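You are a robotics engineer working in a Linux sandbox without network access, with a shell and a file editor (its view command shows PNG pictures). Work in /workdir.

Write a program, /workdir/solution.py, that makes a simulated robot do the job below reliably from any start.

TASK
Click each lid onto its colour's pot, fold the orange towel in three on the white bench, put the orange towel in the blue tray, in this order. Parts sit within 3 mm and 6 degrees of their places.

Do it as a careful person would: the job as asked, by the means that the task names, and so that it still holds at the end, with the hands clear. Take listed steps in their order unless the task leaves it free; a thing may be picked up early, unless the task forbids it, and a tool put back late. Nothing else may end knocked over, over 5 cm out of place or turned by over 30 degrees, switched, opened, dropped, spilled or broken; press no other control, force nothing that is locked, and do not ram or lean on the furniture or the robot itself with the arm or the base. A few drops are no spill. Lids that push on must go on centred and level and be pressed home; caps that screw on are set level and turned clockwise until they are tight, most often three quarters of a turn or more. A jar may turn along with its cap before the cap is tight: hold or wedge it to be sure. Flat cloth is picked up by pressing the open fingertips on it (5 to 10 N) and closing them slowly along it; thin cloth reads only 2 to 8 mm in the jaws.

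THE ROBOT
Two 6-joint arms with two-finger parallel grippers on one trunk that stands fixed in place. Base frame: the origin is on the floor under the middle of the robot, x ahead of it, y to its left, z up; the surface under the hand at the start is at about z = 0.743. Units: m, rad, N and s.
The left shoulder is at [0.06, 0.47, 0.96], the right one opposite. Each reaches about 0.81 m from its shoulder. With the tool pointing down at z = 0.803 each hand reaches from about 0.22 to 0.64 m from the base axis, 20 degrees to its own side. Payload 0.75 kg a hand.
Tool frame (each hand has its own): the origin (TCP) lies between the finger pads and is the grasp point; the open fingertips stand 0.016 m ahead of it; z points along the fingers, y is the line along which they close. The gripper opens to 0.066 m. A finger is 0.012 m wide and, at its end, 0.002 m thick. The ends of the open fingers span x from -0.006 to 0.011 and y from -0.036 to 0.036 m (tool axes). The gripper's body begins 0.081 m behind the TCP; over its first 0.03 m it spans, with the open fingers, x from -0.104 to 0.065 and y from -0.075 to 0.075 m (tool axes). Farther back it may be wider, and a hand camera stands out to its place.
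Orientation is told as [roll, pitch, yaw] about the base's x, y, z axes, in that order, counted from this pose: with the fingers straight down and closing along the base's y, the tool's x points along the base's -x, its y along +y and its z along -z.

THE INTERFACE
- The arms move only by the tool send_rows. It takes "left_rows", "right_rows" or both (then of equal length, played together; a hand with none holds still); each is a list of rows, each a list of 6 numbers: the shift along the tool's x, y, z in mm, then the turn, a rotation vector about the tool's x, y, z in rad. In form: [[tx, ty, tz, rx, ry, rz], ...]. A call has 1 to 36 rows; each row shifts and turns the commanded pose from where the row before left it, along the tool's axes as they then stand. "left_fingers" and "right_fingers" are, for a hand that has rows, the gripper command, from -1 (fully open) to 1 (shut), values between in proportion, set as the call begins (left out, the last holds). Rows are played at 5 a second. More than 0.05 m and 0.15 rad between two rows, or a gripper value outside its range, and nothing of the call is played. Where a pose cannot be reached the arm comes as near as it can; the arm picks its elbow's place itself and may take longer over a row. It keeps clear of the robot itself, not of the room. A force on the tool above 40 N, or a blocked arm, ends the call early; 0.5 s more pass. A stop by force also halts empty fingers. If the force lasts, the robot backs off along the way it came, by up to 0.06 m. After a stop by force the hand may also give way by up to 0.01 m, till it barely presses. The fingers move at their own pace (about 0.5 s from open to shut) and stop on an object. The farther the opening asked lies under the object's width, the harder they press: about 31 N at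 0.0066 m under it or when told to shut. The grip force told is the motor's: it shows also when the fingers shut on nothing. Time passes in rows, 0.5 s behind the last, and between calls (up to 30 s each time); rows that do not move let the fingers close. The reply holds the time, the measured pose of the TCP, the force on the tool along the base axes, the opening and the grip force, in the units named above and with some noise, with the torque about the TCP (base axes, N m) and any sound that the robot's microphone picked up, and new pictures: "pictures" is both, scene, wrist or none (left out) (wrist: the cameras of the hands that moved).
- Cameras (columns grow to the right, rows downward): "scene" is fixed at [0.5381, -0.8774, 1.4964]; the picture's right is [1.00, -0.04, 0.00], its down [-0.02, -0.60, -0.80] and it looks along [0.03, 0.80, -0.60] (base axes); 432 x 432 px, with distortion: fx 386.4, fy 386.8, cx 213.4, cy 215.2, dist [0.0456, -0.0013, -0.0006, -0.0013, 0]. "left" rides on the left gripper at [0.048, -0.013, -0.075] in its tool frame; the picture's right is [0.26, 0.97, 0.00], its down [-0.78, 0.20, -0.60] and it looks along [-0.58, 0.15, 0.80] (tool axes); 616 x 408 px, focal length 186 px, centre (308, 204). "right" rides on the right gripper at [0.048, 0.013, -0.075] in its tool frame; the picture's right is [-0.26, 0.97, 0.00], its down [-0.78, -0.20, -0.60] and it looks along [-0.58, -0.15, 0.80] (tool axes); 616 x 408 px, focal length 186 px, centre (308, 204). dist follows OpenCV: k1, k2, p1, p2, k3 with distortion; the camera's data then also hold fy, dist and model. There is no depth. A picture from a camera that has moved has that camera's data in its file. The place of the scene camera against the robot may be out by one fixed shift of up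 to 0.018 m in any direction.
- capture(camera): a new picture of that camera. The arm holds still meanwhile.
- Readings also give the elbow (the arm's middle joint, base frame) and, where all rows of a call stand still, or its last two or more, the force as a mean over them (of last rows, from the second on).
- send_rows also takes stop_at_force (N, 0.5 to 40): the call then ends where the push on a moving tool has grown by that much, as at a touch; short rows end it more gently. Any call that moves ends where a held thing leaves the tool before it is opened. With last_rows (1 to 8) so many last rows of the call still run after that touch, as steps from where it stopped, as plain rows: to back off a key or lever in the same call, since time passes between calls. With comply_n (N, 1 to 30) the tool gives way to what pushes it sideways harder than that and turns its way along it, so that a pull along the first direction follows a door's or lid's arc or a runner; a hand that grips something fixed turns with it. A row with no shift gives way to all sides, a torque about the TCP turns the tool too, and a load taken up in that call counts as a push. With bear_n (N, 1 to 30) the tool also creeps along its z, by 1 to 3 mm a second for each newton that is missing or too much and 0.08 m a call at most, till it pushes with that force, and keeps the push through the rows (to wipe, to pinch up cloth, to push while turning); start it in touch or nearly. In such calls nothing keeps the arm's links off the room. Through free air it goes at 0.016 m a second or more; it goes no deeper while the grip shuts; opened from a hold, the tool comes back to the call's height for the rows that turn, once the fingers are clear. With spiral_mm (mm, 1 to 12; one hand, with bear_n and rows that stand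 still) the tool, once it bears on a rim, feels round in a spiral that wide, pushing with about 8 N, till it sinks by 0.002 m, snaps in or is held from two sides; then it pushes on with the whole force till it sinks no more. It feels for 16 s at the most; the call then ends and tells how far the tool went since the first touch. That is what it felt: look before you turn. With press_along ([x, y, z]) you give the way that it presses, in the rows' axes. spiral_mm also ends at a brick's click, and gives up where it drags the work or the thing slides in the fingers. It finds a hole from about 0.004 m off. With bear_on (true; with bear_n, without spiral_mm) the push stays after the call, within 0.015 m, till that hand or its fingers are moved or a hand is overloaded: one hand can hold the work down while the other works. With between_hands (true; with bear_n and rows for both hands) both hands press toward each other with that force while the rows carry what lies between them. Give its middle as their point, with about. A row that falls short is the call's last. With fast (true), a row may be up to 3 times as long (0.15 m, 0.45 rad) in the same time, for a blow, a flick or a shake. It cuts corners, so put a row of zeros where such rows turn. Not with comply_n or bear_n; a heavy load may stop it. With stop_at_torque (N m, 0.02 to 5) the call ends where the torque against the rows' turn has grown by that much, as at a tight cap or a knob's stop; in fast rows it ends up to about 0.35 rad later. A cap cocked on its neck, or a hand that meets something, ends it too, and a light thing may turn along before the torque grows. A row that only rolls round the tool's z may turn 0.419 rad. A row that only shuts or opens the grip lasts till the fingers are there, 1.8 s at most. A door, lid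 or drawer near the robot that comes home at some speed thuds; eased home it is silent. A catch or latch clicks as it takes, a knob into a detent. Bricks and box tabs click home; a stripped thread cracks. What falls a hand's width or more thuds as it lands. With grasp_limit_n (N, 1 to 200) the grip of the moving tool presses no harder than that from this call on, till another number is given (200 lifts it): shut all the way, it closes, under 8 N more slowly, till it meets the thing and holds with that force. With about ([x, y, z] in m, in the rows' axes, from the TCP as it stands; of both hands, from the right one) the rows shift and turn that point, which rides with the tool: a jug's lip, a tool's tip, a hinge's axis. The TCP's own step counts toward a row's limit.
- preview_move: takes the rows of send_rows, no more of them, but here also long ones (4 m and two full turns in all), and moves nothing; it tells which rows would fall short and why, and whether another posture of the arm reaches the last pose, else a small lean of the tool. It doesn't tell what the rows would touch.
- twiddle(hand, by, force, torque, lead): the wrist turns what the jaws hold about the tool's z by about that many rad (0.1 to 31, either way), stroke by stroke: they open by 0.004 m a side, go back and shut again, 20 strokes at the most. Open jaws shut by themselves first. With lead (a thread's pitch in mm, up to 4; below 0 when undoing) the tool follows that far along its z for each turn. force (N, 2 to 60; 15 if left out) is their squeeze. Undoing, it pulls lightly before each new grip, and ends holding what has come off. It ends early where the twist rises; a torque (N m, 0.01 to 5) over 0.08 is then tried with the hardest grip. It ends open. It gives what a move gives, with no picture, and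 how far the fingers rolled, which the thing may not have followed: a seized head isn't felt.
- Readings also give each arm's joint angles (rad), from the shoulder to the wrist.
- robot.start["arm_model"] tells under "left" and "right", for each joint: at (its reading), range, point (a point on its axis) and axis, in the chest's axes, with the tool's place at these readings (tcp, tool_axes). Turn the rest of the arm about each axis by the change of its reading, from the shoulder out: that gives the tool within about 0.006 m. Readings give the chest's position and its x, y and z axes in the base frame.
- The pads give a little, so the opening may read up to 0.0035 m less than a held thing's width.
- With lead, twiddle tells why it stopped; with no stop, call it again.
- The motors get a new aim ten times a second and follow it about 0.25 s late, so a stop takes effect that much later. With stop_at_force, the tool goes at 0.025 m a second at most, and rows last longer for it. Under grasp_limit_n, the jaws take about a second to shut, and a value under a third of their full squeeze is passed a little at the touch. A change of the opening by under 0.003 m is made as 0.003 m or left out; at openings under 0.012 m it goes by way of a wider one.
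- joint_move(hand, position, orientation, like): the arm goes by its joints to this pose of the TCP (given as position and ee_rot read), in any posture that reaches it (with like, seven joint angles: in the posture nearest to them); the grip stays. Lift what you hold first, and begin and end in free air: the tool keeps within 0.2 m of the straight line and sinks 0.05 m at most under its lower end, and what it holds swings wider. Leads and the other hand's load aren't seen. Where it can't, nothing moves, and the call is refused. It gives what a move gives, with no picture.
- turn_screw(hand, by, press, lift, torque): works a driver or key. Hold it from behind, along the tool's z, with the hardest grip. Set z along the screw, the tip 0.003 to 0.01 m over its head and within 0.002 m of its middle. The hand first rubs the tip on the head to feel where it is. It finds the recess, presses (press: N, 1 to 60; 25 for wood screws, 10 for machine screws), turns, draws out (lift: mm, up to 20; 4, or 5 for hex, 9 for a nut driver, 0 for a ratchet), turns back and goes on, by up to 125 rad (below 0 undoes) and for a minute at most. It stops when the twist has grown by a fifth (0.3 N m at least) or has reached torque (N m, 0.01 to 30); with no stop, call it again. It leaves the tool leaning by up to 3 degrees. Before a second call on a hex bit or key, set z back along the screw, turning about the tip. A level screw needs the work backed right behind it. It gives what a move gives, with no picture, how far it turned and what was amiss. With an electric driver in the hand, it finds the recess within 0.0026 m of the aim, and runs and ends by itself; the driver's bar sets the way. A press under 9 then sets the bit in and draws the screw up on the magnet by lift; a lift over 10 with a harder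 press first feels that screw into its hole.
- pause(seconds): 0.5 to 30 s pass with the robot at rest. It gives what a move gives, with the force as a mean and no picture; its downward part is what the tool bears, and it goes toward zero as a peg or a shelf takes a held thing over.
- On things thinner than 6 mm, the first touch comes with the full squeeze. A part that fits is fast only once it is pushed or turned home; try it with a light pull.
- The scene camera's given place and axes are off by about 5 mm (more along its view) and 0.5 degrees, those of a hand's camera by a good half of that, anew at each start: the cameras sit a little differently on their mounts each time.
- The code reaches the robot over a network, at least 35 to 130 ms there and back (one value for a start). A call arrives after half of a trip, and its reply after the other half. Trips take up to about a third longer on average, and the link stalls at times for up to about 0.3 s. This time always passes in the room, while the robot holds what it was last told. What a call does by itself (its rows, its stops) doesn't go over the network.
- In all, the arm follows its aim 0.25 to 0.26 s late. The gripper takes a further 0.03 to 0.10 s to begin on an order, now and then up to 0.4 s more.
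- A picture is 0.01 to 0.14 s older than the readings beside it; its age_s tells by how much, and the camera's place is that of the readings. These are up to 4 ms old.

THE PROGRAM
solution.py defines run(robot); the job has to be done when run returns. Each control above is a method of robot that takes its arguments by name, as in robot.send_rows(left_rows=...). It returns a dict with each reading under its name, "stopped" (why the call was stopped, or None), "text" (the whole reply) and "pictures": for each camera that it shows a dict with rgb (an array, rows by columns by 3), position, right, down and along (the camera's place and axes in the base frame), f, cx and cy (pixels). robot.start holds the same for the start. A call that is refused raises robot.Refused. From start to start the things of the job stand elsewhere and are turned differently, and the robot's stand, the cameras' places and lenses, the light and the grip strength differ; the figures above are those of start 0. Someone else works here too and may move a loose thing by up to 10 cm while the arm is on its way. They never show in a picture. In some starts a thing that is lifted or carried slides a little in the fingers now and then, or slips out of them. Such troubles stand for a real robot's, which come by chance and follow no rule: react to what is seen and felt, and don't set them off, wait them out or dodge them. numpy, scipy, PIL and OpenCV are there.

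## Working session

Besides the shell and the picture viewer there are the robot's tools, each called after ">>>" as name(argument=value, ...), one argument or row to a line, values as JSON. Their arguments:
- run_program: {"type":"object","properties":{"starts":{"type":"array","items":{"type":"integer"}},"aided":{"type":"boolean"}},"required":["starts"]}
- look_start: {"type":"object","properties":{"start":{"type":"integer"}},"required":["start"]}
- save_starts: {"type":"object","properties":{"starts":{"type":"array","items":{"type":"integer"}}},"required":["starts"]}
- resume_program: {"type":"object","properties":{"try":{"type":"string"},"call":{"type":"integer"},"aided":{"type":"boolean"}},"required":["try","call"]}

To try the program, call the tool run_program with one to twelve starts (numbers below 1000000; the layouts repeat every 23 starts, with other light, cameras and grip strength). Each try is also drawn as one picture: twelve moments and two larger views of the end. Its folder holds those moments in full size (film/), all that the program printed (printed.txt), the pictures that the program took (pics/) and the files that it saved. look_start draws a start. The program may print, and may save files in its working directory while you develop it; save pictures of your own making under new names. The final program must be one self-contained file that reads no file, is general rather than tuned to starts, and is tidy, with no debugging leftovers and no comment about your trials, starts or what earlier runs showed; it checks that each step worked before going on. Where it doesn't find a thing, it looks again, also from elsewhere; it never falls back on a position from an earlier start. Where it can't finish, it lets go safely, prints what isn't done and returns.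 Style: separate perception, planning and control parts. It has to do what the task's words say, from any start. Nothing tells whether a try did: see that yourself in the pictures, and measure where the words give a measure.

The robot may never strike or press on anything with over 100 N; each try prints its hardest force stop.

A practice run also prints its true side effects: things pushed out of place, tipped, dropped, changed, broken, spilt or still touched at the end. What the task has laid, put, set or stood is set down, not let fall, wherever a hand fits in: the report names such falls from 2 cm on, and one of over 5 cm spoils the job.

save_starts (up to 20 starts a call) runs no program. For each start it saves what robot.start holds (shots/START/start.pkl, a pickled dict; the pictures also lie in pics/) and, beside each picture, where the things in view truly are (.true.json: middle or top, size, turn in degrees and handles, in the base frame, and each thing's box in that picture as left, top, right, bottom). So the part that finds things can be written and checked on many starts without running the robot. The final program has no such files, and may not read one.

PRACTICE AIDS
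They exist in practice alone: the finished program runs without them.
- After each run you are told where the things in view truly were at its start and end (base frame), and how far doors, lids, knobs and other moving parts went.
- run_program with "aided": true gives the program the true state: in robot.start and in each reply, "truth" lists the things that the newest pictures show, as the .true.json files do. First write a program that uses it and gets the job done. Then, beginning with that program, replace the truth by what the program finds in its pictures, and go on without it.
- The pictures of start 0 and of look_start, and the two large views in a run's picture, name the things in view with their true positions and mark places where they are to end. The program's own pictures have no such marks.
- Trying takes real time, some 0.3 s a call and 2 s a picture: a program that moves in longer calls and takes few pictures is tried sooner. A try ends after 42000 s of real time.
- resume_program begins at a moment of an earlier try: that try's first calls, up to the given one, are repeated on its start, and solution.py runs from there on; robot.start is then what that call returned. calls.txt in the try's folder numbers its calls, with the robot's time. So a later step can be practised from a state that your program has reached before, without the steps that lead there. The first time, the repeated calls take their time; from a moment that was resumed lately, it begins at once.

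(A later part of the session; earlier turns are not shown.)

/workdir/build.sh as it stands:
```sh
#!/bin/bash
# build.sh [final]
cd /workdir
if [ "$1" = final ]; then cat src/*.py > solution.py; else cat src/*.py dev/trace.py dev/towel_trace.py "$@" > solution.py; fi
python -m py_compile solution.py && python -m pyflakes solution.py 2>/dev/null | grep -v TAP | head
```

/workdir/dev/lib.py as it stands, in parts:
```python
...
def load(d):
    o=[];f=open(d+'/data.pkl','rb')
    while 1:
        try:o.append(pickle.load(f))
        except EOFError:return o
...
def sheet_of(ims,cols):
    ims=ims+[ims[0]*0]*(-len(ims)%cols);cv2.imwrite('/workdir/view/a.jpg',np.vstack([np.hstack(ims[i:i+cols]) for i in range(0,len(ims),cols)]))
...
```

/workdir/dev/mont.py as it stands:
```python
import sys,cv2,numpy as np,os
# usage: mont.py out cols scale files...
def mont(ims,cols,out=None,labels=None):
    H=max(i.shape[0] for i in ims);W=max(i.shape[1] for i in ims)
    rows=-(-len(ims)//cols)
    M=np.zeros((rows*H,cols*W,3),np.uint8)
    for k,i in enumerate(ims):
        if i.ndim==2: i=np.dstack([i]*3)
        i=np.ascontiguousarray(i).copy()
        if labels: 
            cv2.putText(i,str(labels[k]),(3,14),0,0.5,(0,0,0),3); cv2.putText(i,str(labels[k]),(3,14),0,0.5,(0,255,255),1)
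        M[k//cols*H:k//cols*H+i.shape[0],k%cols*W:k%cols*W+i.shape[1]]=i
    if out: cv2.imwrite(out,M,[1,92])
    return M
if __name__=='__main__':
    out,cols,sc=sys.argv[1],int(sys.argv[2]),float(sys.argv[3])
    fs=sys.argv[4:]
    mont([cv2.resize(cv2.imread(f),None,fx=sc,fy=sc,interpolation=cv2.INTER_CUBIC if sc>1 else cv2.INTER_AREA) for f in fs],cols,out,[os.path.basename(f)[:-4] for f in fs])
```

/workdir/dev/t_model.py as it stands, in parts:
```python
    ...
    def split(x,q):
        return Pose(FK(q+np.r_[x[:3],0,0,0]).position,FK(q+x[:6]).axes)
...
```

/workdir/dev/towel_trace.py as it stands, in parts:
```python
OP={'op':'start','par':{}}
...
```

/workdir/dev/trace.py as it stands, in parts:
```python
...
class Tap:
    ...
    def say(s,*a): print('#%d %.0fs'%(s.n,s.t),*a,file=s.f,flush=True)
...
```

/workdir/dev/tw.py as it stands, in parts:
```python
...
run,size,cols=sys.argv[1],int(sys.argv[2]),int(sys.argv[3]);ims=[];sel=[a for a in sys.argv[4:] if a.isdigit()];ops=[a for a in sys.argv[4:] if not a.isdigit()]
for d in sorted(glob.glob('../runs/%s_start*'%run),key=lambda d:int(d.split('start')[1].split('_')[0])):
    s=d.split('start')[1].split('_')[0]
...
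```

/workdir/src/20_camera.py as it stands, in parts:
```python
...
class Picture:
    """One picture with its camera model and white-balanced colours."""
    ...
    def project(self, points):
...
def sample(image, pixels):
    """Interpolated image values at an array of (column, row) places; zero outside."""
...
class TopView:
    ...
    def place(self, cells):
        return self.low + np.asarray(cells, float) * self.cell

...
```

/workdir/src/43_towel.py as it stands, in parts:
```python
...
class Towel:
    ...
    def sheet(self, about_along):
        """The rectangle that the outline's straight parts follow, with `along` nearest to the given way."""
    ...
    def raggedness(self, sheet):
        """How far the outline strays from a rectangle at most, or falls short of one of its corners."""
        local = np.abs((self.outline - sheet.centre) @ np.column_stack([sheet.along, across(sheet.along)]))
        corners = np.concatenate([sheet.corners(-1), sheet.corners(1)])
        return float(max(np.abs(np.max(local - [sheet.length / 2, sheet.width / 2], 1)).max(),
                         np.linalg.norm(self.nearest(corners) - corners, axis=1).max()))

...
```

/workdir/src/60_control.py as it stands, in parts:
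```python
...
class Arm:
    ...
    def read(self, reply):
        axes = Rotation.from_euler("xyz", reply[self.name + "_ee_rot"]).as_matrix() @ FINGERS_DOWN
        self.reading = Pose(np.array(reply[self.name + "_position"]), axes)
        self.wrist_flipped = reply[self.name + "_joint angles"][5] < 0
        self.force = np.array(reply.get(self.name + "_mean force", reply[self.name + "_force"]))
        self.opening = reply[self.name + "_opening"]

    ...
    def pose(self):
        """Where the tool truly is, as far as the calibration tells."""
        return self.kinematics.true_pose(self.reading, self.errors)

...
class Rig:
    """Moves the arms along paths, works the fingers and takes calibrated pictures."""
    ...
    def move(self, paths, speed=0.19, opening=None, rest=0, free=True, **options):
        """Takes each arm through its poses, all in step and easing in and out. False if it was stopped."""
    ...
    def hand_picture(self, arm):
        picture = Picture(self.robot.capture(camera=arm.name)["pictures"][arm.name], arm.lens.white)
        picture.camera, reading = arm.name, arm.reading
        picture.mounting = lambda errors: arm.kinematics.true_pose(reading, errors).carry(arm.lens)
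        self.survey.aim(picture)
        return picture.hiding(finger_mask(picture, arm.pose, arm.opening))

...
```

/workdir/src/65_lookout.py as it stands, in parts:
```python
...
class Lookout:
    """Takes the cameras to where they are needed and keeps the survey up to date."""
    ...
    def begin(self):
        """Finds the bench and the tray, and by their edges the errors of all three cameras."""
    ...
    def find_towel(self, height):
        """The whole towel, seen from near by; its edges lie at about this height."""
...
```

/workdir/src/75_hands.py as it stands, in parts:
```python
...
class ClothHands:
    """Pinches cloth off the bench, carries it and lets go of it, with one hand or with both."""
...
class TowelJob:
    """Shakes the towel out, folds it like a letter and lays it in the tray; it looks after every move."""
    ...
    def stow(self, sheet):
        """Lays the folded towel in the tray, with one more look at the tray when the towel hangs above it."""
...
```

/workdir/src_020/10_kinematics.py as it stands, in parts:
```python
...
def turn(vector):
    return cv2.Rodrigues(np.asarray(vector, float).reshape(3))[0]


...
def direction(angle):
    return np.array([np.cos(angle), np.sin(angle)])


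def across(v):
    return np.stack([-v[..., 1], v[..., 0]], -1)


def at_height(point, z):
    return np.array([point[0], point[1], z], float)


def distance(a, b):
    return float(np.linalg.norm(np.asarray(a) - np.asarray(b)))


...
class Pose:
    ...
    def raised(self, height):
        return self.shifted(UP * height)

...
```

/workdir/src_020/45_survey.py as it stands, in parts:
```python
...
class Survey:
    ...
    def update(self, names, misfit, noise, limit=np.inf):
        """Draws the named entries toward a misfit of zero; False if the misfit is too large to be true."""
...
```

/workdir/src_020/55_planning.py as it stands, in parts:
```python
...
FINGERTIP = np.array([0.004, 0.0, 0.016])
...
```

>>> run_program(
  starts=[302,303,304,305,306,307,308,309,310,311,312,313],
)

```text
start 302: the program ran to its end; ended at 947 s after 455 calls; force stops 0; side effects: none; picture: runs/035_start302/film.png
truly, at the start (base frame, m): paint pot block middle [0.644, 0.385, 0.766], turned -5.0 degrees; purple pot lid middle [0.312, 0.242, 0.747], turned 24.0 degrees; green pot lid middle [0.449, 0.458, 0.747], turned 62.0 degrees; yellow pot lid middle [0.355, 0.417, 0.747], turned -38.0 degrees; red pot lid middle [0.467, 0.259, 0.747], turned 123.0 degrees; blue pot lid middle [0.371, 0.559, 0.747], turned -52.0 degrees; orange towel middle [0.475, 0.085, 0.757], its own corners [[0.388, 0.092, 0.739], [0.488, 0.17, 0.774], [0.559, 0.128, 0.739], [0.499, -0.05, 0.741]], 28% lying open; white bench top [0.573, 0.055, 0.739], turned -91.0 degrees; blue tray top [0.449, -0.314, 0.743], turned -91.0 degrees; blue tray middle [0.449, -0.314, 0.756], turned -91.0 degrees
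truly, at the end (base frame, m): paint pot block middle [0.648, 0.385, 0.766], turned -6.0 degrees; purple pot lid middle [0.599, 0.445, 0.788], turned 64.0 degrees; green pot lid middle [0.708, 0.434, 0.788], turned 105.0 degrees; yellow pot lid middle [0.587, 0.336, 0.788], turned -42.0 degrees; red pot lid middle [0.697, 0.325, 0.788], turned 165.0 degrees; blue pot lid middle [0.648, 0.385, 0.788], turned -80.0 degrees; orange towel middle [0.448, -0.336, 0.75], its own corners [[0.574, -0.248, 0.763], [0.305, -0.312, 0.774], [0.328, -0.412, 0.759], [0.583, -0.335, 0.756]], 31% lying open; white bench top [0.573, 0.055, 0.739], turned -91.0 degrees; blue tray top [0.449, -0.314, 0.743], turned -91.0 degrees; blue tray middle [0.449, -0.314, 0.756], turned -91.0 degrees

start 303: the program ran to its end; ended at 882 s after 441 calls; force stops 0; side effects: none; picture: runs/035_start303/film.png
truly, at the start (base frame, m): paint pot block middle [0.74, 0.383, 0.766], turned 101.0 degrees; purple pot lid middle [0.364, 0.132, 0.747], turned 177.0 degrees; green pot lid middle [0.468, 0.438, 0.747], turned -175.0 degrees; yellow pot lid middle [0.578, 0.199, 0.747], turned -101.0 degrees; red pot lid middle [0.462, 0.213, 0.747], turned -174.0 degrees; blue pot lid middle [0.475, 0.345, 0.747], turned -57.0 degrees; orange towel middle [0.525, -0.005, 0.758], its own corners [[0.447, 0.044, 0.74], [0.526, 0.08, 0.768], [0.601, 0.005, 0.74], [0.458, -0.093, 0.751]], 25% lying open; white bench top [0.595, 0.03, 0.739], turned -94.0 degrees; blue tray top [0.451, -0.331, 0.743], turned -94.0 degrees; blue tray middle [0.451, -0.331, 0.757], turned -94.0 degrees
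truly, at the end (base frame, m): paint pot block middle [0.742, 0.386, 0.766], turned 112.0 degrees; purple pot lid middle [0.711, 0.314, 0.788], turned -109.0 degrees; green pot lid middle [0.67, 0.416, 0.788], turned -164.0 degrees; yellow pot lid middle [0.813, 0.355, 0.788], turned -74.0 degrees; red pot lid middle [0.772, 0.457, 0.788], turned -132.0 degrees; blue pot lid middle [0.742, 0.386, 0.788], turned -37.0 degrees; orange towel middle [0.444, -0.339, 0.75], its own corners [[0.289, -0.379, 0.744], [0.567, -0.376, 0.76], [0.552, -0.283, 0.747], [0.296, -0.289, 0.751]], 34% lying open; white bench top [0.595, 0.03, 0.739], turned -94.0 degrees; blue tray top [0.451, -0.331, 0.743], turned -94.0 degrees; blue tray middle [0.451, -0.331, 0.757], turned -94.0 degrees

start 304: the program ran to its end; ended at 424 s after 254 calls; force stops 0; side effects: none; picture: runs/035_start304/film.png
truly, at the start (base frame, m): paint pot block middle [0.616, 0.425, 0.772], turned 161.0 degrees; purple pot lid middle [0.556, 0.174, 0.753], turned 98.0 degrees; green pot lid middle [0.42, 0.333, 0.753], turned 150.0 degrees; yellow pot lid middle [0.309, 0.142, 0.753], turned -116.0 degrees; red pot lid middle [0.433, 0.142, 0.753], turned 125.0 degrees; blue pot lid middle [0.399, 0.439, 0.753], turned 117.0 degrees; orange towel middle [0.412, -0.048, 0.764], its own corners [[0.332, 0.0, 0.746], [0.48, 0.038, 0.746], [0.513, -0.063, 0.746], [0.364, -0.192, 0.746]], 28% lying open; white bench top [0.57, 0.001, 0.745], turned -97.0 degrees; blue tray top [0.407, -0.352, 0.749], turned -97.0 degrees
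truly, at the end (base frame, m): paint pot block middle [0.619, 0.425, 0.772], turned 162.0 degrees; purple pot lid middle [0.654, 0.355, 0.794], turned 120.0 degrees; green pot lid middle [0.55, 0.39, 0.794], turned 179.0 degrees; yellow pot lid middle [0.689, 0.46, 0.794], turned -63.0 degrees; red pot lid middle [0.585, 0.494, 0.794], turned 170.0 degrees; blue pot lid middle [0.619, 0.425, 0.794], turned 123.0 degrees; orange towel middle [0.406, -0.362, 0.755], its own corners [[0.559, -0.312, 0.756], [0.271, -0.27, 0.757], [0.268, -0.384, 0.773], [0.526, -0.403, 0.752]], 37% lying open; white bench top [0.57, 0.001, 0.745], turned -97.0 degrees; blue tray top [0.407, -0.352, 0.749], turned -97.0 degrees; blue tray middle [0.407, -0.352, 0.763], turned -97.0 degrees

start 305: the program ran to its end; ended at 498 s after 291 calls; force stops 0; side effects: none; picture: runs/035_start305/film.png
truly, at the start (base frame, m): paint pot block middle [0.614, 0.322, 0.758], turned -47.0 degrees; purple pot lid middle [0.378, 0.528, 0.739], turned 1.0 degrees; green pot lid middle [0.417, 0.332, 0.739], turned -26.0 degrees; yellow pot lid middle [0.34, 0.203, 0.739], turned 37.0 degrees; red pot lid middle [0.483, 0.164, 0.739], turned 128.0 degrees; blue pot lid middle [0.588, 0.528, 0.739], turned 64.0 degrees; orange towel middle [0.458, -0.01, 0.748], its own corners [[0.358, -0.001, 0.732], [0.468, 0.091, 0.732], [0.589, 0.037, 0.732], [0.452, -0.168, 0.732]], 33% lying open; white bench top [0.599, 0.019, 0.731], turned -96.0 degrees; blue tray top [0.442, -0.337, 0.735], turned -96.0 degrees; blue tray middle [0.442, -0.337, 0.748], turned -96.0 degrees
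truly, at the end (base frame, m): paint pot block middle [0.614, 0.322, 0.758], turned -47.0 degrees; purple pot lid middle [0.616, 0.4, 0.78], turned -15.0 degrees; green pot lid middle [0.692, 0.32, 0.78], turned 28.0 degrees; yellow pot lid middle [0.536, 0.325, 0.78], turned 63.0 degrees; red pot lid middle [0.612, 0.244, 0.78], turned 142.0 degrees; blue pot lid middle [0.614, 0.322, 0.78], turned 29.0 degrees; orange towel middle [0.43, -0.352, 0.744], its own corners [[0.564, -0.391, 0.741], [0.289, -0.392, 0.753], [0.287, -0.299, 0.736], [0.56, -0.284, 0.736]], 32% lying open; white bench top [0.599, 0.019, 0.731], turned -96.0 degrees; blue tray top [0.442, -0.337, 0.735], turned -96.0 degrees; blue tray middle [0.442, -0.337, 0.748], turned -96.0 degrees

start 306: the program ran to its end; ended at 723 s after 388 calls; force stops 0; side effects: none; picture: runs/035_start306/film.png
truly, at the start (base frame, m): paint pot block middle [0.717, 0.225, 0.767], turned -129.0 degrees; purple pot lid middle [0.37, 0.071, 0.748], turned 36.0 degrees; green pot lid middle [0.422, 0.55, 0.748], turned 118.0 degrees; yellow pot lid middle [0.544, 0.142, 0.748], turned -178.0 degrees; red pot lid middle [0.529, 0.332, 0.748], turned -169.0 degrees; blue pot lid middle [0.433, 0.431, 0.748], turned -3.0 degrees; orange towel middle [0.559, -0.036, 0.76], its own corners [[0.465, 0.012, 0.745], [0.552, 0.046, 0.768], [0.608, 0.004, 0.74], [0.517, -0.165, 0.741]], 24% lying open; white bench top [0.605, 0.012, 0.74], turned -97.0 degrees; blue tray top [0.441, -0.34, 0.744], turned -97.0 degrees; blue tray middle [0.441, -0.34, 0.757], turned -97.0 degrees
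truly, at the end (base frame, m): paint pot block middle [0.708, 0.227, 0.767], turned -142.0 degrees; purple pot lid middle [0.786, 0.218, 0.789], turned 59.0 degrees; green pot lid middle [0.699, 0.15, 0.789], turned 22.0 degrees; yellow pot lid middle [0.717, 0.305, 0.789], turned -171.0 degrees; red pot lid middle [0.631, 0.236, 0.789], turned 171.0 degrees; blue pot lid middle [0.708, 0.228, 0.79], turned -71.0 degrees; orange towel middle [0.434, -0.341, 0.749], its own corners [[0.295, -0.261, 0.744], [0.575, -0.29, 0.775], [0.571, -0.376, 0.747], [0.296, -0.387, 0.746]], 36% lying open; white bench top [0.605, 0.012, 0.74], turned -97.0 degrees; blue tray top [0.441, -0.34, 0.744], turned -97.0 degrees; blue tray middle [0.441, -0.34, 0.757], turned -97.0 degrees

start 307: the program ran to its end; ended at 1096 s after 548 calls; force stops 0; side effects: none; picture: runs/035_start307/film.png
truly, at the start (base frame, m): paint pot block middle [0.637, 0.267, 0.759], turned -135.0 degrees; purple pot lid middle [0.498, 0.462, 0.74], turned -156.0 degrees; green pot lid middle [0.395, 0.451, 0.74], turned 72.0 degrees; yellow pot lid middle [0.407, 0.343, 0.74], turned -32.0 degrees; red pot lid middle [0.416, 0.175, 0.74], turned 88.0 degrees; blue pot lid middle [0.3, 0.323, 0.74], turned -46.0 degrees; orange towel middle [0.523, 0.07, 0.752], its own corners [[0.44, 0.087, 0.732], [0.505, 0.152, 0.758], [0.621, 0.097, 0.732], [0.505, -0.061, 0.734]], 25% lying open; white bench top [0.578, 0.048, 0.732], turned -92.0 degrees; blue tray top [0.447, -0.318, 0.736], turned -92.0 degrees; blue tray middle [0.447, -0.318, 0.749], turned -92.0 degrees
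truly, at the end (base frame, m): paint pot block middle [0.641, 0.267, 0.759], turned -134.0 degrees; purple pot lid middle [0.718, 0.268, 0.781], turned -128.0 degrees; green pot lid middle [0.642, 0.189, 0.781], turned 107.0 degrees; yellow pot lid middle [0.64, 0.344, 0.781], turned -24.0 degrees; red pot lid middle [0.563, 0.266, 0.781], turned 106.0 degrees; blue pot lid middle [0.641, 0.267, 0.781], turned 10.0 degrees; orange towel middle [0.44, -0.366, 0.741], its own corners [[0.569, -0.294, 0.748], [0.308, -0.352, 0.759], [0.302, -0.418, 0.742], [0.573, -0.401, 0.741]], 34% lying open; white bench top [0.578, 0.048, 0.732], turned -92.0 degrees; blue tray middle [0.442, -0.351, 0.749], turned -92.0 degrees

start 308: the program ran to its end; ended at 1238 s after 566 calls; force stops 0; side effects: none; picture: runs/035_start308/film.png
truly, at the start (base frame, m): paint pot block middle [0.591, 0.356, 0.761], turned 152.0 degrees; purple pot lid middle [0.445, 0.219, 0.742], turned -93.0 degrees; green pot lid middle [0.351, 0.441, 0.742], turned -81.0 degrees; yellow pot lid middle [0.369, 0.253, 0.742], turned 21.0 degrees; red pot lid middle [0.532, 0.171, 0.742], turned 166.0 degrees; blue pot lid middle [0.371, 0.123, 0.742], turned -160.0 degrees; orange towel middle [0.491, -0.066, 0.754], its own corners [[0.405, 0.013, 0.741], [0.567, 0.009, 0.735], [0.574, -0.083, 0.735], [0.412, -0.197, 0.736]], 28% lying open; white bench top [0.573, -0.026, 0.734], turned -96.0 degrees; blue tray top [0.415, -0.381, 0.738], turned -96.0 degrees
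truly, at the end (base frame, m): paint pot block middle [0.596, 0.354, 0.761], turned 152.0 degrees; purple pot lid middle [0.62, 0.28, 0.784], turned -79.0 degrees; green pot lid middle [0.522, 0.331, 0.784], turned -92.0 degrees; yellow pot lid middle [0.671, 0.378, 0.784], turned 47.0 degrees; red pot lid middle [0.573, 0.429, 0.784], turned -165.0 degrees; blue pot lid middle [0.596, 0.354, 0.784], turned -124.0 degrees; orange towel middle [0.402, -0.408, 0.747], its own corners [[0.526, -0.326, 0.746], [0.261, -0.369, 0.761], [0.264, -0.465, 0.765], [0.534, -0.443, 0.747]], 32% lying open; white bench top [0.573, -0.026, 0.734], turned -96.0 degrees; blue tray top [0.415, -0.381, 0.738], turned -96.0 degrees; blue tray middle [0.415, -0.381, 0.752], turned -96.0 degrees

start 309: the program ran to its end; ended at 1334 s after 617 calls; force stops 2, the hardest at 56 N; side effects: none; picture: runs/035_start309/film.png
truly, at the start (base frame, m): paint pot block middle [0.61, 0.273, 0.769], turned -174.0 degrees; purple pot lid middle [0.316, 0.451, 0.75], turned 136.0 degrees; green pot lid middle [0.437, 0.494, 0.75], turned -144.0 degrees; yellow pot lid middle [0.318, 0.134, 0.75], turned -15.0 degrees; red pot lid middle [0.41, 0.237, 0.75], turned 157.0 degrees; blue pot lid middle [0.291, 0.295, 0.75], turned 137.0 degrees; orange towel middle [0.462, -0.019, 0.762], its own corners [[0.37, -0.014, 0.743], [0.481, 0.078, 0.743], [0.536, 0.016, 0.743], [0.443, -0.166, 0.745]], 28% lying open; white bench top [0.571, 0.038, 0.742], turned -92.0 degrees; blue tray top [0.435, -0.326, 0.746], turned -92.0 degrees; blue tray middle [0.435, -0.326, 0.76], turned -92.0 degrees
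truly, at the end (base frame, m): paint pot block middle [0.615, 0.271, 0.769], turned -174.0 degrees; purple pot lid middle [0.676, 0.222, 0.792], turned 167.0 degrees; green pot lid middle [0.566, 0.21, 0.792], turned -175.0 degrees; yellow pot lid middle [0.664, 0.332, 0.792], turned 24.0 degrees; red pot lid middle [0.555, 0.32, 0.792], turned 173.0 degrees; blue pot lid middle [0.615, 0.271, 0.792], turned 153.0 degrees; orange towel middle [0.434, -0.335, 0.753], its own corners [[0.536, -0.241, 0.747], [0.285, -0.312, 0.783], [0.319, -0.375, 0.762], [0.571, -0.355, 0.753]], 36% lying open; white bench top [0.571, 0.038, 0.742], turned -92.0 degrees; blue tray top [0.435, -0.326, 0.746], turned -92.0 degrees; blue tray middle [0.435, -0.326, 0.76], turned -92.0 degrees

start 310: the program ran to its end; ended at 407 s after 247 calls; force stops 0; side effects: none; picture: runs/035_start310/film.png
truly, at the start (base frame, m): paint pot block middle [0.645, 0.419, 0.757], turned -58.0 degrees; purple pot lid middle [0.35, 0.256, 0.738], turned 99.0 degrees; green pot lid middle [0.466, 0.391, 0.738], turned 35.0 degrees; yellow pot lid middle [0.386, 0.491, 0.738], turned 94.0 degrees; red pot lid middle [0.522, 0.12, 0.738], turned 18.0 degrees; blue pot lid middle [0.428, 0.272, 0.738], turned 86.0 degrees; orange towel middle [0.503, -0.055, 0.75], its own corners [[0.409, -0.039, 0.732], [0.475, 0.02, 0.749], [0.58, -0.021, 0.731], [0.466, -0.206, 0.755]], 26% lying open; white bench top [0.574, -0.013, 0.73], turned -97.0 degrees; blue tray top [0.412, -0.367, 0.734], turned -97.0 degrees; blue tray middle [0.412, -0.367, 0.748], turned -97.0 degrees
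truly, at the end (base frame, m): paint pot block middle [0.651, 0.418, 0.757], turned -58.0 degrees; purple pot lid middle [0.669, 0.494, 0.779], turned 138.0 degrees; green pot lid middle [0.727, 0.401, 0.779], turned 85.0 degrees; yellow pot lid middle [0.576, 0.436, 0.779], turned 87.0 degrees; red pot lid middle [0.634, 0.343, 0.779], turned 41.0 degrees; blue pot lid middle [0.651, 0.418, 0.779], turned 109.0 degrees; orange towel middle [0.406, -0.377, 0.74], its own corners [[0.54, -0.413, 0.737], [0.273, -0.426, 0.737], [0.26, -0.325, 0.741], [0.548, -0.323, 0.753]], 34% lying open; white bench top [0.574, -0.013, 0.73], turned -97.0 degrees; blue tray top [0.412, -0.367, 0.734], turned -97.0 degrees; blue tray middle [0.412, -0.367, 0.748], turned -97.0 degrees

start 311: the program ran to its end; ended at 3864 s after 1722 calls; force stops 0; side effects: none; picture: runs/035_start311/film.png
truly, at the start (base frame, m): paint pot block middle [0.519, 0.706, 0.767], turned 12.0 degrees; purple pot lid middle [0.352, 0.524, 0.748], turned 35.0 degrees; green pot lid middle [0.341, 0.741, 0.748], turned 65.0 degrees; yellow pot lid middle [0.325, 0.323, 0.748], turned 119.0 degrees; red pot lid middle [0.558, 0.488, 0.748], turned 166.0 degrees; blue pot lid middle [0.353, 0.649, 0.748], turned 90.0 degrees; orange towel middle [0.518, 0.229, 0.761], its own corners [[0.456, 0.29, 0.741], [0.542, 0.314, 0.769], [0.594, 0.198, 0.741], [0.46, 0.13, 0.764]], 23% lying open; white bench top [0.588, 0.286, 0.74], turned -95.0 degrees; blue tray top [0.438, -0.072, 0.744], turned -95.0 degrees; blue tray middle [0.438, -0.072, 0.758], turned -95.0 degrees
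truly, at the end (base frame, m): paint pot block middle [0.524, 0.709, 0.767], turned 11.0 degrees; purple pot lid middle [0.46, 0.753, 0.789], turned 59.0 degrees; green pot lid middle [0.568, 0.774, 0.789], turned 54.0 degrees; yellow pot lid middle [0.48, 0.645, 0.789], turned 178.0 degrees; red pot lid middle [0.588, 0.666, 0.789], turned -176.0 degrees; blue pot lid middle [0.524, 0.709, 0.789], turned 85.0 degrees; orange towel middle [0.442, -0.086, 0.751], its own corners [[0.553, -0.003, 0.753], [0.304, -0.079, 0.771], [0.319, -0.154, 0.77], [0.579, -0.117, 0.756]], 32% lying open; white bench top [0.588, 0.286, 0.74], turned -95.0 degrees; blue tray top [0.442, -0.067, 0.744], turned -95.0 degrees; yellow t-shirt middle [0.423, -0.808, 0.742], its own corners (two of the hem, then the upper outer ends) [[0.206, -0.623, 0.742], [0.179, -0.955, 0.743], [0.517, -1.069, 0.743], [0.558, -0.566, 0.743]], the middle of its top edge [0.625, -0.824, 0.742], 100% lying open

start 312: the program ran to its end; ended at 899 s after 446 calls; force stops 0; side effects: none; picture: runs/035_start312/film.png
truly, at the start (base frame, m): paint pot block middle [0.612, 0.447, 0.775], turned 90.0 degrees; purple pot lid middle [0.389, 0.53, 0.756], turned 108.0 degrees; green pot lid middle [0.386, 0.403, 0.756], turned -174.0 degrees; yellow pot lid middle [0.389, 0.633, 0.756], turned -38.0 degrees; red pot lid middle [0.449, 0.264, 0.756], turned -36.0 degrees; blue pot lid middle [0.39, 0.178, 0.756], turned 13.0 degrees; orange towel middle [0.555, 0.093, 0.77], its own corners [[0.452, 0.107, 0.753], [0.526, 0.163, 0.775], [0.636, 0.097, 0.749], [0.511, -0.047, 0.749]], 25% lying open; white bench top [0.593, 0.107, 0.748], turned -96.0 degrees; blue tray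 top [0.436, -0.249, 0.752], turned -96.0 degrees; blue tray middle [0.436, -0.249, 0.765], turned -96.0 degrees
truly, at the end (base frame, m): paint pot block middle [0.627, 0.447, 0.775], turned 89.0 degrees; purple pot lid middle [0.571, 0.393, 0.797], turned 91.0 degrees; green pot lid middle [0.573, 0.503, 0.797], turned -158.0 degrees; yellow pot lid middle [0.681, 0.391, 0.797], turned -115.0 degrees; red pot lid middle [0.683, 0.501, 0.797], turned -2.0 degrees; blue pot lid middle [0.627, 0.447, 0.797], turned 51.0 degrees; orange towel middle [0.433, -0.256, 0.762], its own corners [[0.558, -0.305, 0.756], [0.302, -0.274, 0.774], [0.307, -0.178, 0.753], [0.569, -0.219, 0.774]], 32% lying open; white bench top [0.593, 0.107, 0.748], turned -96.0 degrees; blue tray top [0.437, -0.249, 0.752], turned -96.0 degrees; blue tray middle [0.437, -0.249, 0.765], turned -96.0 degrees

start 313: the program ran to its end; ended at 656 s after 347 calls; force stops 0; side effects: none; picture: runs/035_start313/film.png
truly, at the start (base frame, m): paint pot block middle [0.617, 0.424, 0.766], turned 118.0 degrees; purple pot lid middle [0.427, 0.362, 0.747], turned -164.0 degrees; green pot lid middle [0.313, 0.559, 0.747], turned 63.0 degrees; yellow pot lid middle [0.278, 0.185, 0.747], turned 43.0 degrees; red pot lid middle [0.495, 0.213, 0.747], turned 28.0 degrees; blue pot lid middle [0.33, 0.27, 0.747], turned 6.0 degrees; orange towel middle [0.448, 0.033, 0.758], its own corners [[0.365, 0.039, 0.74], [0.481, 0.131, 0.74], [0.535, 0.06, 0.74], [0.418, -0.109, 0.74]], 28% lying open; white bench top [0.565, 0.056, 0.739], turned -90.0 degrees; blue tray top [0.442, -0.313, 0.743], turned -90.0 degrees; blue tray middle [0.442, -0.313, 0.757], turned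 -90.0 degrees
truly, at the end (base frame, m): paint pot block middle [0.626, 0.423, 0.766], turned 119.0 degrees; purple pot lid middle [0.605, 0.348, 0.788], turned -160.0 degrees; green pot lid middle [0.552, 0.444, 0.788], turned 42.0 degrees; yellow pot lid middle [0.701, 0.401, 0.788], turned 135.0 degrees; red pot lid middle [0.648, 0.497, 0.788], turned 62.0 degrees; blue pot lid middle [0.626, 0.423, 0.788], turned 41.0 degrees; orange towel middle [0.438, -0.315, 0.751], its own corners [[0.585, -0.251, 0.748], [0.299, -0.251, 0.761], [0.324, -0.361, 0.762], [0.561, -0.356, 0.746]], 35% lying open; white bench top [0.565, 0.056, 0.739], turned -90.0 degrees; blue tray top [0.442, -0.313, 0.743], turned -90.0 degrees; blue tray middle [0.442, -0.313, 0.757], turned -90.0 degrees
```

```bash
cd /workdir; cd dev && python tw.py 035 210 6 stow; for d in ../runs/035_start*; do echo -n "${d##*start}: "; grep SEE $d/log.txt | awk '{printf "%s ", $4}'; echo; done; grep -h -B3 -A3 STOPPED ../runs/035_start309/log.txt | cut -c1-250; cat ../runs/035_start*/printed.txt
```

```text
302: start hem LAY fold stow shift hem LAY LAY fold stow shift cone cone hem hem LAY fold stow 
303: start hem hem LAY LAY fold stow shift hem cone cone cone diag LAY fold stow 
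304: start hem LAY LAY fold stow 
305: start hem LAY LAY LAY hem LAY fold stow 
306: start shift hem LAY LAY fold hem cone hem LAY fold stow 
307: start hem LAY LAY fold stow cone hem hem LAY fold hem LAY fold hem cone cone cone diag hem LAY fold stow 
308: start shift hem hem LAY fold cone cone hem hem hem LAY fold cone cone LAY cone hem LAY LAY fold stow shift hem LAY fold stow 
309: start hem LAY fold cone cone LAY hem cone cone cone cone hem hem LAY fold stow shift hem LAY fold hem shift cone hem LAY fold stow 
310: start hem LAY LAY fold stow 
311: start shift shift hem cone shift hem LAY LAY LAY LAY LAY fold cone hem hem shift hem hem LAY LAY fold stow shift hem shift hem LAY LAY LAY fold cone diag shift cone cone shift hem LAY fold stow shift hem hem LAY fold cone cone cone cone diag hem LAY fold cone cone cone cone cone LAY hem LAY fold shift hem cone shift hem hem cone hem LAY fold fold stow shift hem LAY hem LAY LAY fold stow shift hem cone hem cone shift hem cone cone hem LAY fold stow none 
312: start hem LAY fold stow shift cone hem LAY LAY fold cone cone cone hem LAY fold stow 
313: start hem LAY fold stow shift cone shift hem LAY fold stow 
#127 162s > press yellow
#136 173s TEXT heard: snap
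#137 174s > cap purple
#146 185s STOPPED stopped in row 1 (left hand): the force on the tool passed its limit at 56 N (the readings are from after the stop); the commanded pose is now the measured one
#146 185s < grasp True
#148 189s > put_back purple
#149 193s STOPPED stopped in row 18 (left hand): the force on the tool passed its limit at 45 N (the readings are from after the stop); the commanded pose is now the measured one
#150 194s > find_block
#153 198s > cap purple
#162 209s < grasp True
```

View /workdir/view/a.jpg

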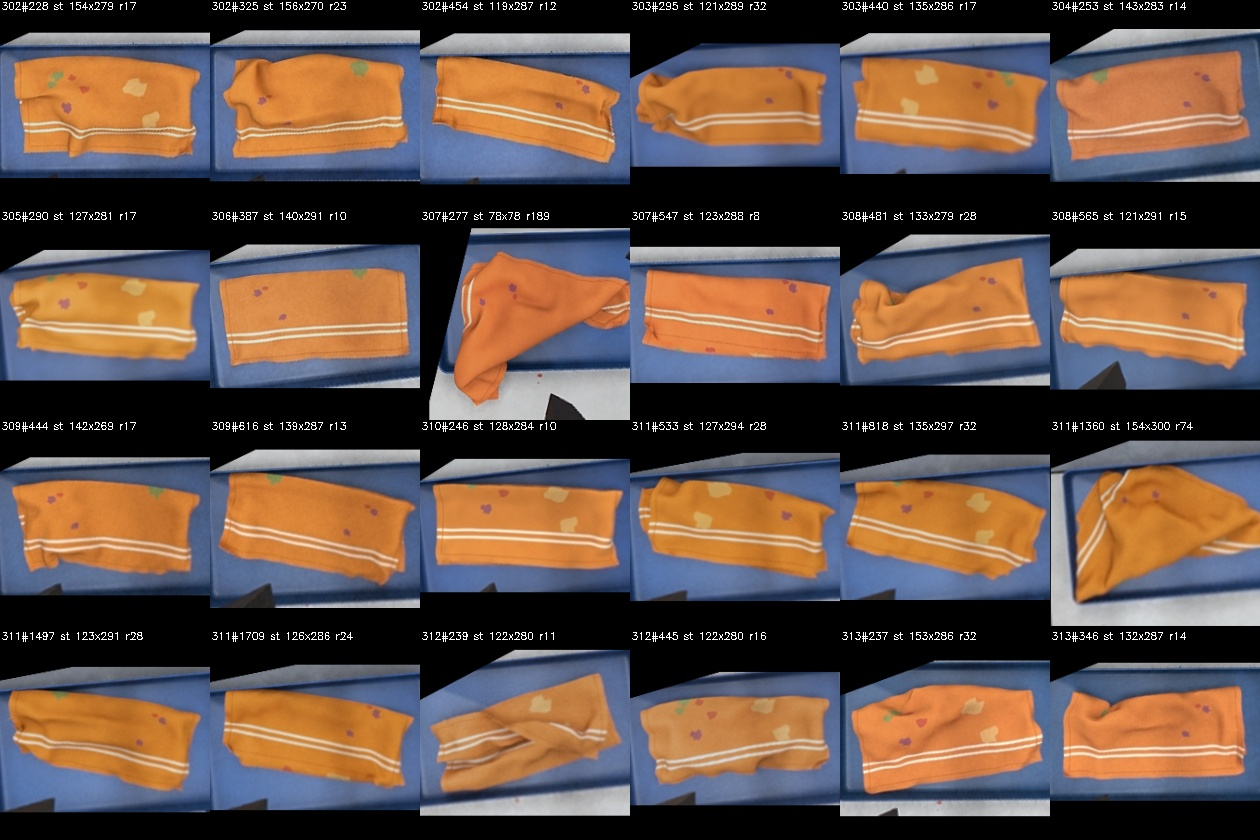

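```bash
cd /workdir/dev && cat lib.py && cat > t_hang.py <<'E'
from lib import *
import re
ims=[]
for d in sorted(glob.glob('../runs/%s_start*'%sys.argv[1])):
    ns=[int(m) for m in re.findall(r'#(\d+) \S+ < advance',open(d+'/log.txt').read())]
    tray=None
    for e in load(d):
        if e['kind']=='towel': tray=e['tray'];z=e['z']
        if e['kind']=='pic' and e['cam']=='scene' and e['n']-1 in ns:
            P=Picture(e['pic']);c=P.project(np.array([tray[0]-.12,tray[1],z+.15]));k=P.focal[0]/distance(P.position,[tray[0]-.12,tray[1],z+.15])
            g=(np.stack(np.meshgrid(np.arange(160),np.arange(220)),-1)-[80,110])*k*.4/220+c
            im=np.ascontiguousarray(sample(P.rgb,g)[...,::-1].astype(np.uint8));cv2.putText(im,d[-3:]+'#%d'%e['n'],(1,10),0,.4,(0,255,255));ims.append(im)
sheet_of(ims,8)
E
python t_hang.py 035
```

```text
import glob,pickle,json,sys
sys.path.insert(0,'/workdir/dev')
from mont import mont
for f in sorted(glob.glob('/workdir/src/*.py')): exec(compile(open(f).read(),f,'exec'))
np.set_printoptions(suppress=True,precision=3,linewidth=170)
def shot(s):
    d=pickle.load(open(f'/workdir/shots/{s}/start.pkl','rb'));T={}
    for cam in ['scene','left','right']:
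        for t in json.load(open(f'/workdir/shots/{s}/pics/000_{cam}.true.json'))['things']: T.setdefault(t['name'],{}).update(t)
    return d,T
def bgr(c,g=200): return np.ascontiguousarray(np.clip(c[...,::-1]*g,0,255).astype(np.uint8))
def load(d):
    o=[];f=open(d+'/data.pkl','rb')
    while 1:
        try:o.append(pickle.load(f))
        except EOFError:return o
def pic(e):
    P=Picture(e['pic'],e['pic']['white']);P.hidden=np.unpackbits(e['pic']['hidden']).reshape(P.hidden.shape).astype(np.float32);return P
def truth(e):
    T={}
    for t in e['truth'] or []: T.setdefault(t['name'],{}).update(t)
    return T
def draw(P,shape,f,im=None,col=(0,255,0),k=1):
    im=cv2.resize(bgr(P.colour),None,fx=k,fy=k,interpolation=cv2.INTER_CUBIC) if im is None else im
    for c in shape(f.local(P.position)):
        for p in (P.project(f.place(c.points))+.5)*k-.5:
            if abs(p).max()<5000: cv2.circle(im,tuple((p*16).round().astype(int).tolist()),14,col,-1,cv2.LINE_AA,4)
    return im
def crop(im,c,r):
    c=np.round(c).astype(int); im=cv2.copyMakeBorder(im,2000,2000,2000,2000,cv2.BORDER_CONSTANT); c=np.clip(c,-1000,2500)+2000
    return im[c[1]-r:c[1]+r,c[0]-r:c[0]+r].copy()
def towel_image(t,size=300,tr=None,label='',half=None):
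    V=t.view;half=half or np.abs(t.outline-t.centre).max()+.02;k=size/(2*half)
    g=np.stack(np.meshgrid(*[np.arange(size)]*2),-1)/k+t.centre-half;im=bgr(V.at(V.colour,g))
    px=lambda p:tuple(((np.asarray(p)[:2]-t.centre+half)*k).round().astype(int).tolist())
    for p in t.outline: cv2.circle(im,px(p),0,(0,0,0),-1)
    for p in tr or []: cv2.circle(im,px(p),2,(255,0,0),-1)
    cv2.putText(im,label,(2,11),0,.38,(0,0,0));return im,px
def sheet_of(ims,cols):
    ims=ims+[ims[0]*0]*(-len(ims)%cols);cv2.imwrite('/workdir/view/a.jpg',np.vstack([np.hstack(ims[i:i+cols]) for i in range(0,len(ims),cols)]))
import os
SHOTS=sorted(int(s) for s in os.listdir('/workdir/shots'))
def true_tray(T):
    t=T['blue tray'];c=t.get('centre') or t['top'];return Pose(at_height(c,t['foot_top_z'][0] if 'foot_top_z' in t else t['top'][2]-.004),turn_z(wrap(np.radians(t['yaw']+90),np.pi)))
def true_bench(T):
    t=true_tray(T);return Pose(t.place([.12,.37,0]),t.axes)
def looks(runs):
    "each towel look with its last hand picture"
    for d in sorted(sum([glob.glob('/workdir/runs/%s_start*'%r) for r in runs.split(',')],[])):
        last=None
        for e in load(d):
            if e['kind']=='pic' and e['cam']!='scene': last=e
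            if e['kind']=='towel':
                t=Pose(at_height(e['tray'],e['z']),turn_z(e['tray'][2]));b=Pose(at_height(e['bench'],e['z']),turn_z(e['bench'][2])) if 'bench' in e else Pose(t.place([.12,.37,0]),t.axes)
                yield d.split('start')[1]+'#%d'%e['n'],e,last,b
```

View /workdir/view/a.jpg

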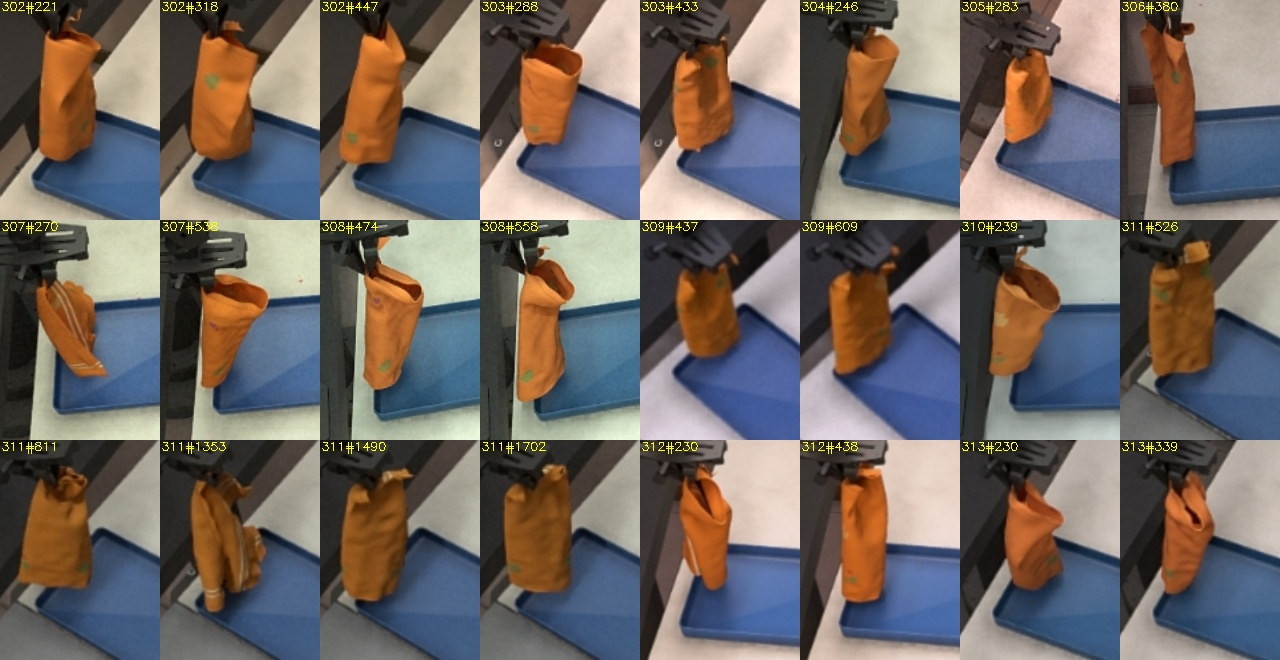

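```bash
cd /workdir && cp -r src src_v1 && cat dev/ed.py && cat > dev/exp12.py <<'E'
import json
V={}
_lu=ClothHands.line_up
def lu(s,arm,tool,pull):
    tool=_lu(s,arm,tool,pull)
    dip=np.radians(V.get('dip',0));tip=tool.place(FINGERTIP)
    axes=turn(-dip*at_height(across(direction(pull.line)),0))@tool.axes
    return Pose(tip-axes@FINGERTIP,axes)
ClothHands.line_up=lu
_grip=Rig.grip
def grip(s,arms,opening,**k):
    for a in arms: s.hand_picture(a)
    r=s.move({a:[a.goal.raised(-V.get('sink',0))] for a in arms},opening=opening,rest=1,free=False) if V.get('sink') else None
    r=_grip(s,arms,opening,**k)
    for a in arms: s.hand_picture(a)
    return r
Rig.grip=grip
def run(robot):
    robot=Tap(robot)
    base=pickle.load(open('/workdir/shots/0/start.pkl','rb'))
    r=robot.pause(seconds=.5)
    robot.start={**base,**r,'pictures':{c:robot.capture(camera=c)['pictures'][c] for c in ('left','right')}}
    q=json.load(open('/workdir/dev/queue.json'));k=int(os.path.basename(os.getcwd()).split('_')[0])-q['first']
    V.update(q['list'][k%len(q['list'])]);globals().update({k:v for k,v in V.items() if k.isupper()});TAP.say('VARIANT',V)
    ClothHands.PRESS=V.get('press',8)
    rig=Rig(robot);lo=Lookout(rig);lo.begin();job=TowelJob(lo);job.folds=2
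    t=lo.find_towel(.011);sh=t.sheet(rig.survey.pose('bench').axes[:2,0]);job.stow(sh);OP['par']['V']=V;held=OP['par'].get('held')
    t=lo.find_towel(.011);sh=t.sheet(rig.survey.pose('bench').axes[:2,1])
    print(V,held,'%dx%d r%d'%(sh.length*1000,sh.width*1000,t.raggedness(sh)*1000))
E
./build.sh dev/exp12.py; echo '{"first":36,"list":[{"dip":7},{"dip":14,"sink":0.004},{"dip":7,"STOW_INSET":0.01},{"dip":25,"sink":0.009}]}' > dev/queue.json; for s in 310 304 305 302 303 313 312; do grep 'SEE fold' runs/035_start$s/log.txt | head -1| cut -c1-14,130-200; done
```

```text
def sub(f,a,b,n=1):
    f='/workdir/src/'+f if not f.startswith('/') else f
    import glob; f=glob.glob(f+'*')[0]
    s=open(f).read(); assert s.count(a)>=1 and (n==0 or s.count(a)==n),(f,a[:60],s.count(a)); open(f,'w').write(s.replace(a,b))
def cut(f,a,b,new):
    "replace from marker a up to (not including) marker b"
    import glob; f=glob.glob('/workdir/src/'+f+'*')[0]
    s=open(f).read(); i=s.index(a); j=s.index(b,i+1) if b else len(s); open(f,'w').write(s[:i]+new+s[j:])
#227 351s SEE ': [14, 14]} folds 2 135x291 r16 whole True None top {} []
#234 374s SEE 'z': [14, 13]} folds 2 123x289 r10 whole True None top {} []
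#271 450s SEE 'z': [16, 17]} folds 2 124x287 r11 whole True None top {} []
#209 315s SEE z': [16, 15]} folds 2 136x291 r18 whole True None top {} []
#275 449s SEE z': [17, 17]} folds 2 124x290 r13 whole True None top {} []
#218 326s SEE ': [14, 15]} folds 2 124x287 r15 whole True None top {} []
#219 334s SEE  'z': [12, 17]} folds 2 123x300 r18 whole True None top {} []
```

>>> resume_program(
  try="035_start313",
  call=218,
  aided=true,
)

```text
start 313: the program ran to its end; ended at 378 s after 31 calls; force stops 0; side effects: none; picture: runs/036_start313/film.png
truly, at the start (base frame, m): paint pot block middle [0.617, 0.424, 0.766], turned 118.0 degrees; purple pot lid middle [0.427, 0.362, 0.747], turned -164.0 degrees; green pot lid middle [0.313, 0.559, 0.747], turned 63.0 degrees; yellow pot lid middle [0.278, 0.185, 0.747], turned 43.0 degrees; red pot lid middle [0.495, 0.213, 0.747], turned 28.0 degrees; blue pot lid middle [0.33, 0.27, 0.747], turned 6.0 degrees; orange towel middle [0.448, 0.033, 0.758], its own corners [[0.365, 0.039, 0.74], [0.481, 0.131, 0.74], [0.535, 0.06, 0.74], [0.418, -0.109, 0.74]], 28% lying open; white bench top [0.565, 0.056, 0.739], turned -90.0 degrees; blue tray top [0.442, -0.313, 0.743], turned -90.0 degrees; blue tray middle [0.442, -0.313, 0.757], turned -90.0 degrees
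truly, at the end (base frame, m): paint pot block middle [0.626, 0.423, 0.766], turned 119.0 degrees; purple pot lid middle [0.605, 0.348, 0.788], turned -160.0 degrees; green pot lid middle [0.552, 0.444, 0.788], turned 42.0 degrees; yellow pot lid middle [0.701, 0.401, 0.788], turned 135.0 degrees; red pot lid middle [0.648, 0.497, 0.788], turned 62.0 degrees; blue pot lid middle [0.626, 0.423, 0.788], turned 41.0 degrees; orange towel middle [0.452, 0.0, 0.745], its own corners [[0.406, -0.14, 0.756], [0.405, 0.141, 0.742], [0.521, 0.127, 0.74], [0.509, -0.128, 0.761]], 34% lying open; white bench top [0.565, 0.056, 0.739], turned -90.0 degrees; blue tray top [0.442, -0.313, 0.743], turned -90.0 degrees; blue tray middle [0.442, -0.313, 0.757], turned -90.0 degrees
{'dip': 7} 0 291x125 r12
```

```bash
cd /workdir && cut -c1-300 runs/036_start313/log.txt; ls runs/036_start313/pics | tr '\n' ' '; cat dev/pv.py
```

```text
#3 327s VARIANT {'dip': 7}
#8 332s < sight_tray Fit[ 0.4386 -0.3134  0.7435] [0.9 0.2 0.1] [43]
#10 336s < sight_tray Fit[ 0.4415 -0.3131  0.7377] [-0.1 -0.3 -0.6] [96]
#12 340s < sight_tray Fit[ 0.4455 -0.3159  0.7467] [ 0.8  0.1 -0.4] [85]
#14 344s SEE start {} folds 2 127x291 r14 whole True 0.34 top 29 [[-41,-122,15],[-54,161,3],[64,143,-1],[62,-97,20]]
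#17 352s < sight_tray Fit[ 0.4421 -0.3134  0.738 ] [-0.2 -0.2 -0.6] [96]
#25 367s LETGO [('r', 0.0, 24, [-1.0, -0.0, -5.0])]
#27 370s PINCH False [('r', 0.066, 0)]
#29 373s < sight_tray Fit[ 0.4456 -0.3164  0.7459] [ 0.8  0.1 -0.5] [85]
#31 378s SEE stow {'td': [[3, -6, -5]], 'op': [0.0], 'z': [24], 'held': 0, 'tilt': [0], 'V': {'dip': 7}} folds 2 125x291 r12 whole True 0.34 top 30 [[-43,-146,16],[-47,135,2],[69,122,0],[60,-133,21]]
255_left.json 255_left.png 257_left.json 257_left.png 258_right.json 258_right.png 259_scene.json 259_scene.png 261_left.json 261_left.png 262_right.json 262_right.png 263_right.json 263_right.png 265_right.json 265_right.png 267_scene.json 267_scene.png 269_left.json 269_left.png 272_right.json 272_right.png 278_right.json 278_right.png 280_right.json 280_right.png 285_scene.json 285_scene.png 287_right.json 287_right.png # usage: pv.py run scale cols n1 n2 ...  (call numbers; prefix 'S:' switches start)
from lib import *
run,sc,cols=sys.argv[1],float(sys.argv[2]),int(sys.argv[3]);ims=[];lab=[]
for a in sys.argv[4:]:
    if a.endswith(':'): s=a[:-1];D={e['n']:e for e in load(f'../runs/{run}_start{s}') if e['kind']=='pic'};continue
    ims.append(cv2.resize(D[int(a)]['pic']['rgb'][...,::-1],None,fx=sc,fy=sc,interpolation=cv2.INTER_AREA));lab.append(f"{s} {a} {D[int(a)]['cam']}")
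mont(ims,cols,'../view/a.jpg',lab)
```

```bash
cd /workdir/dev && python pv.py 036 0.9 2 313: 22 24
```

```text
(no output)
```

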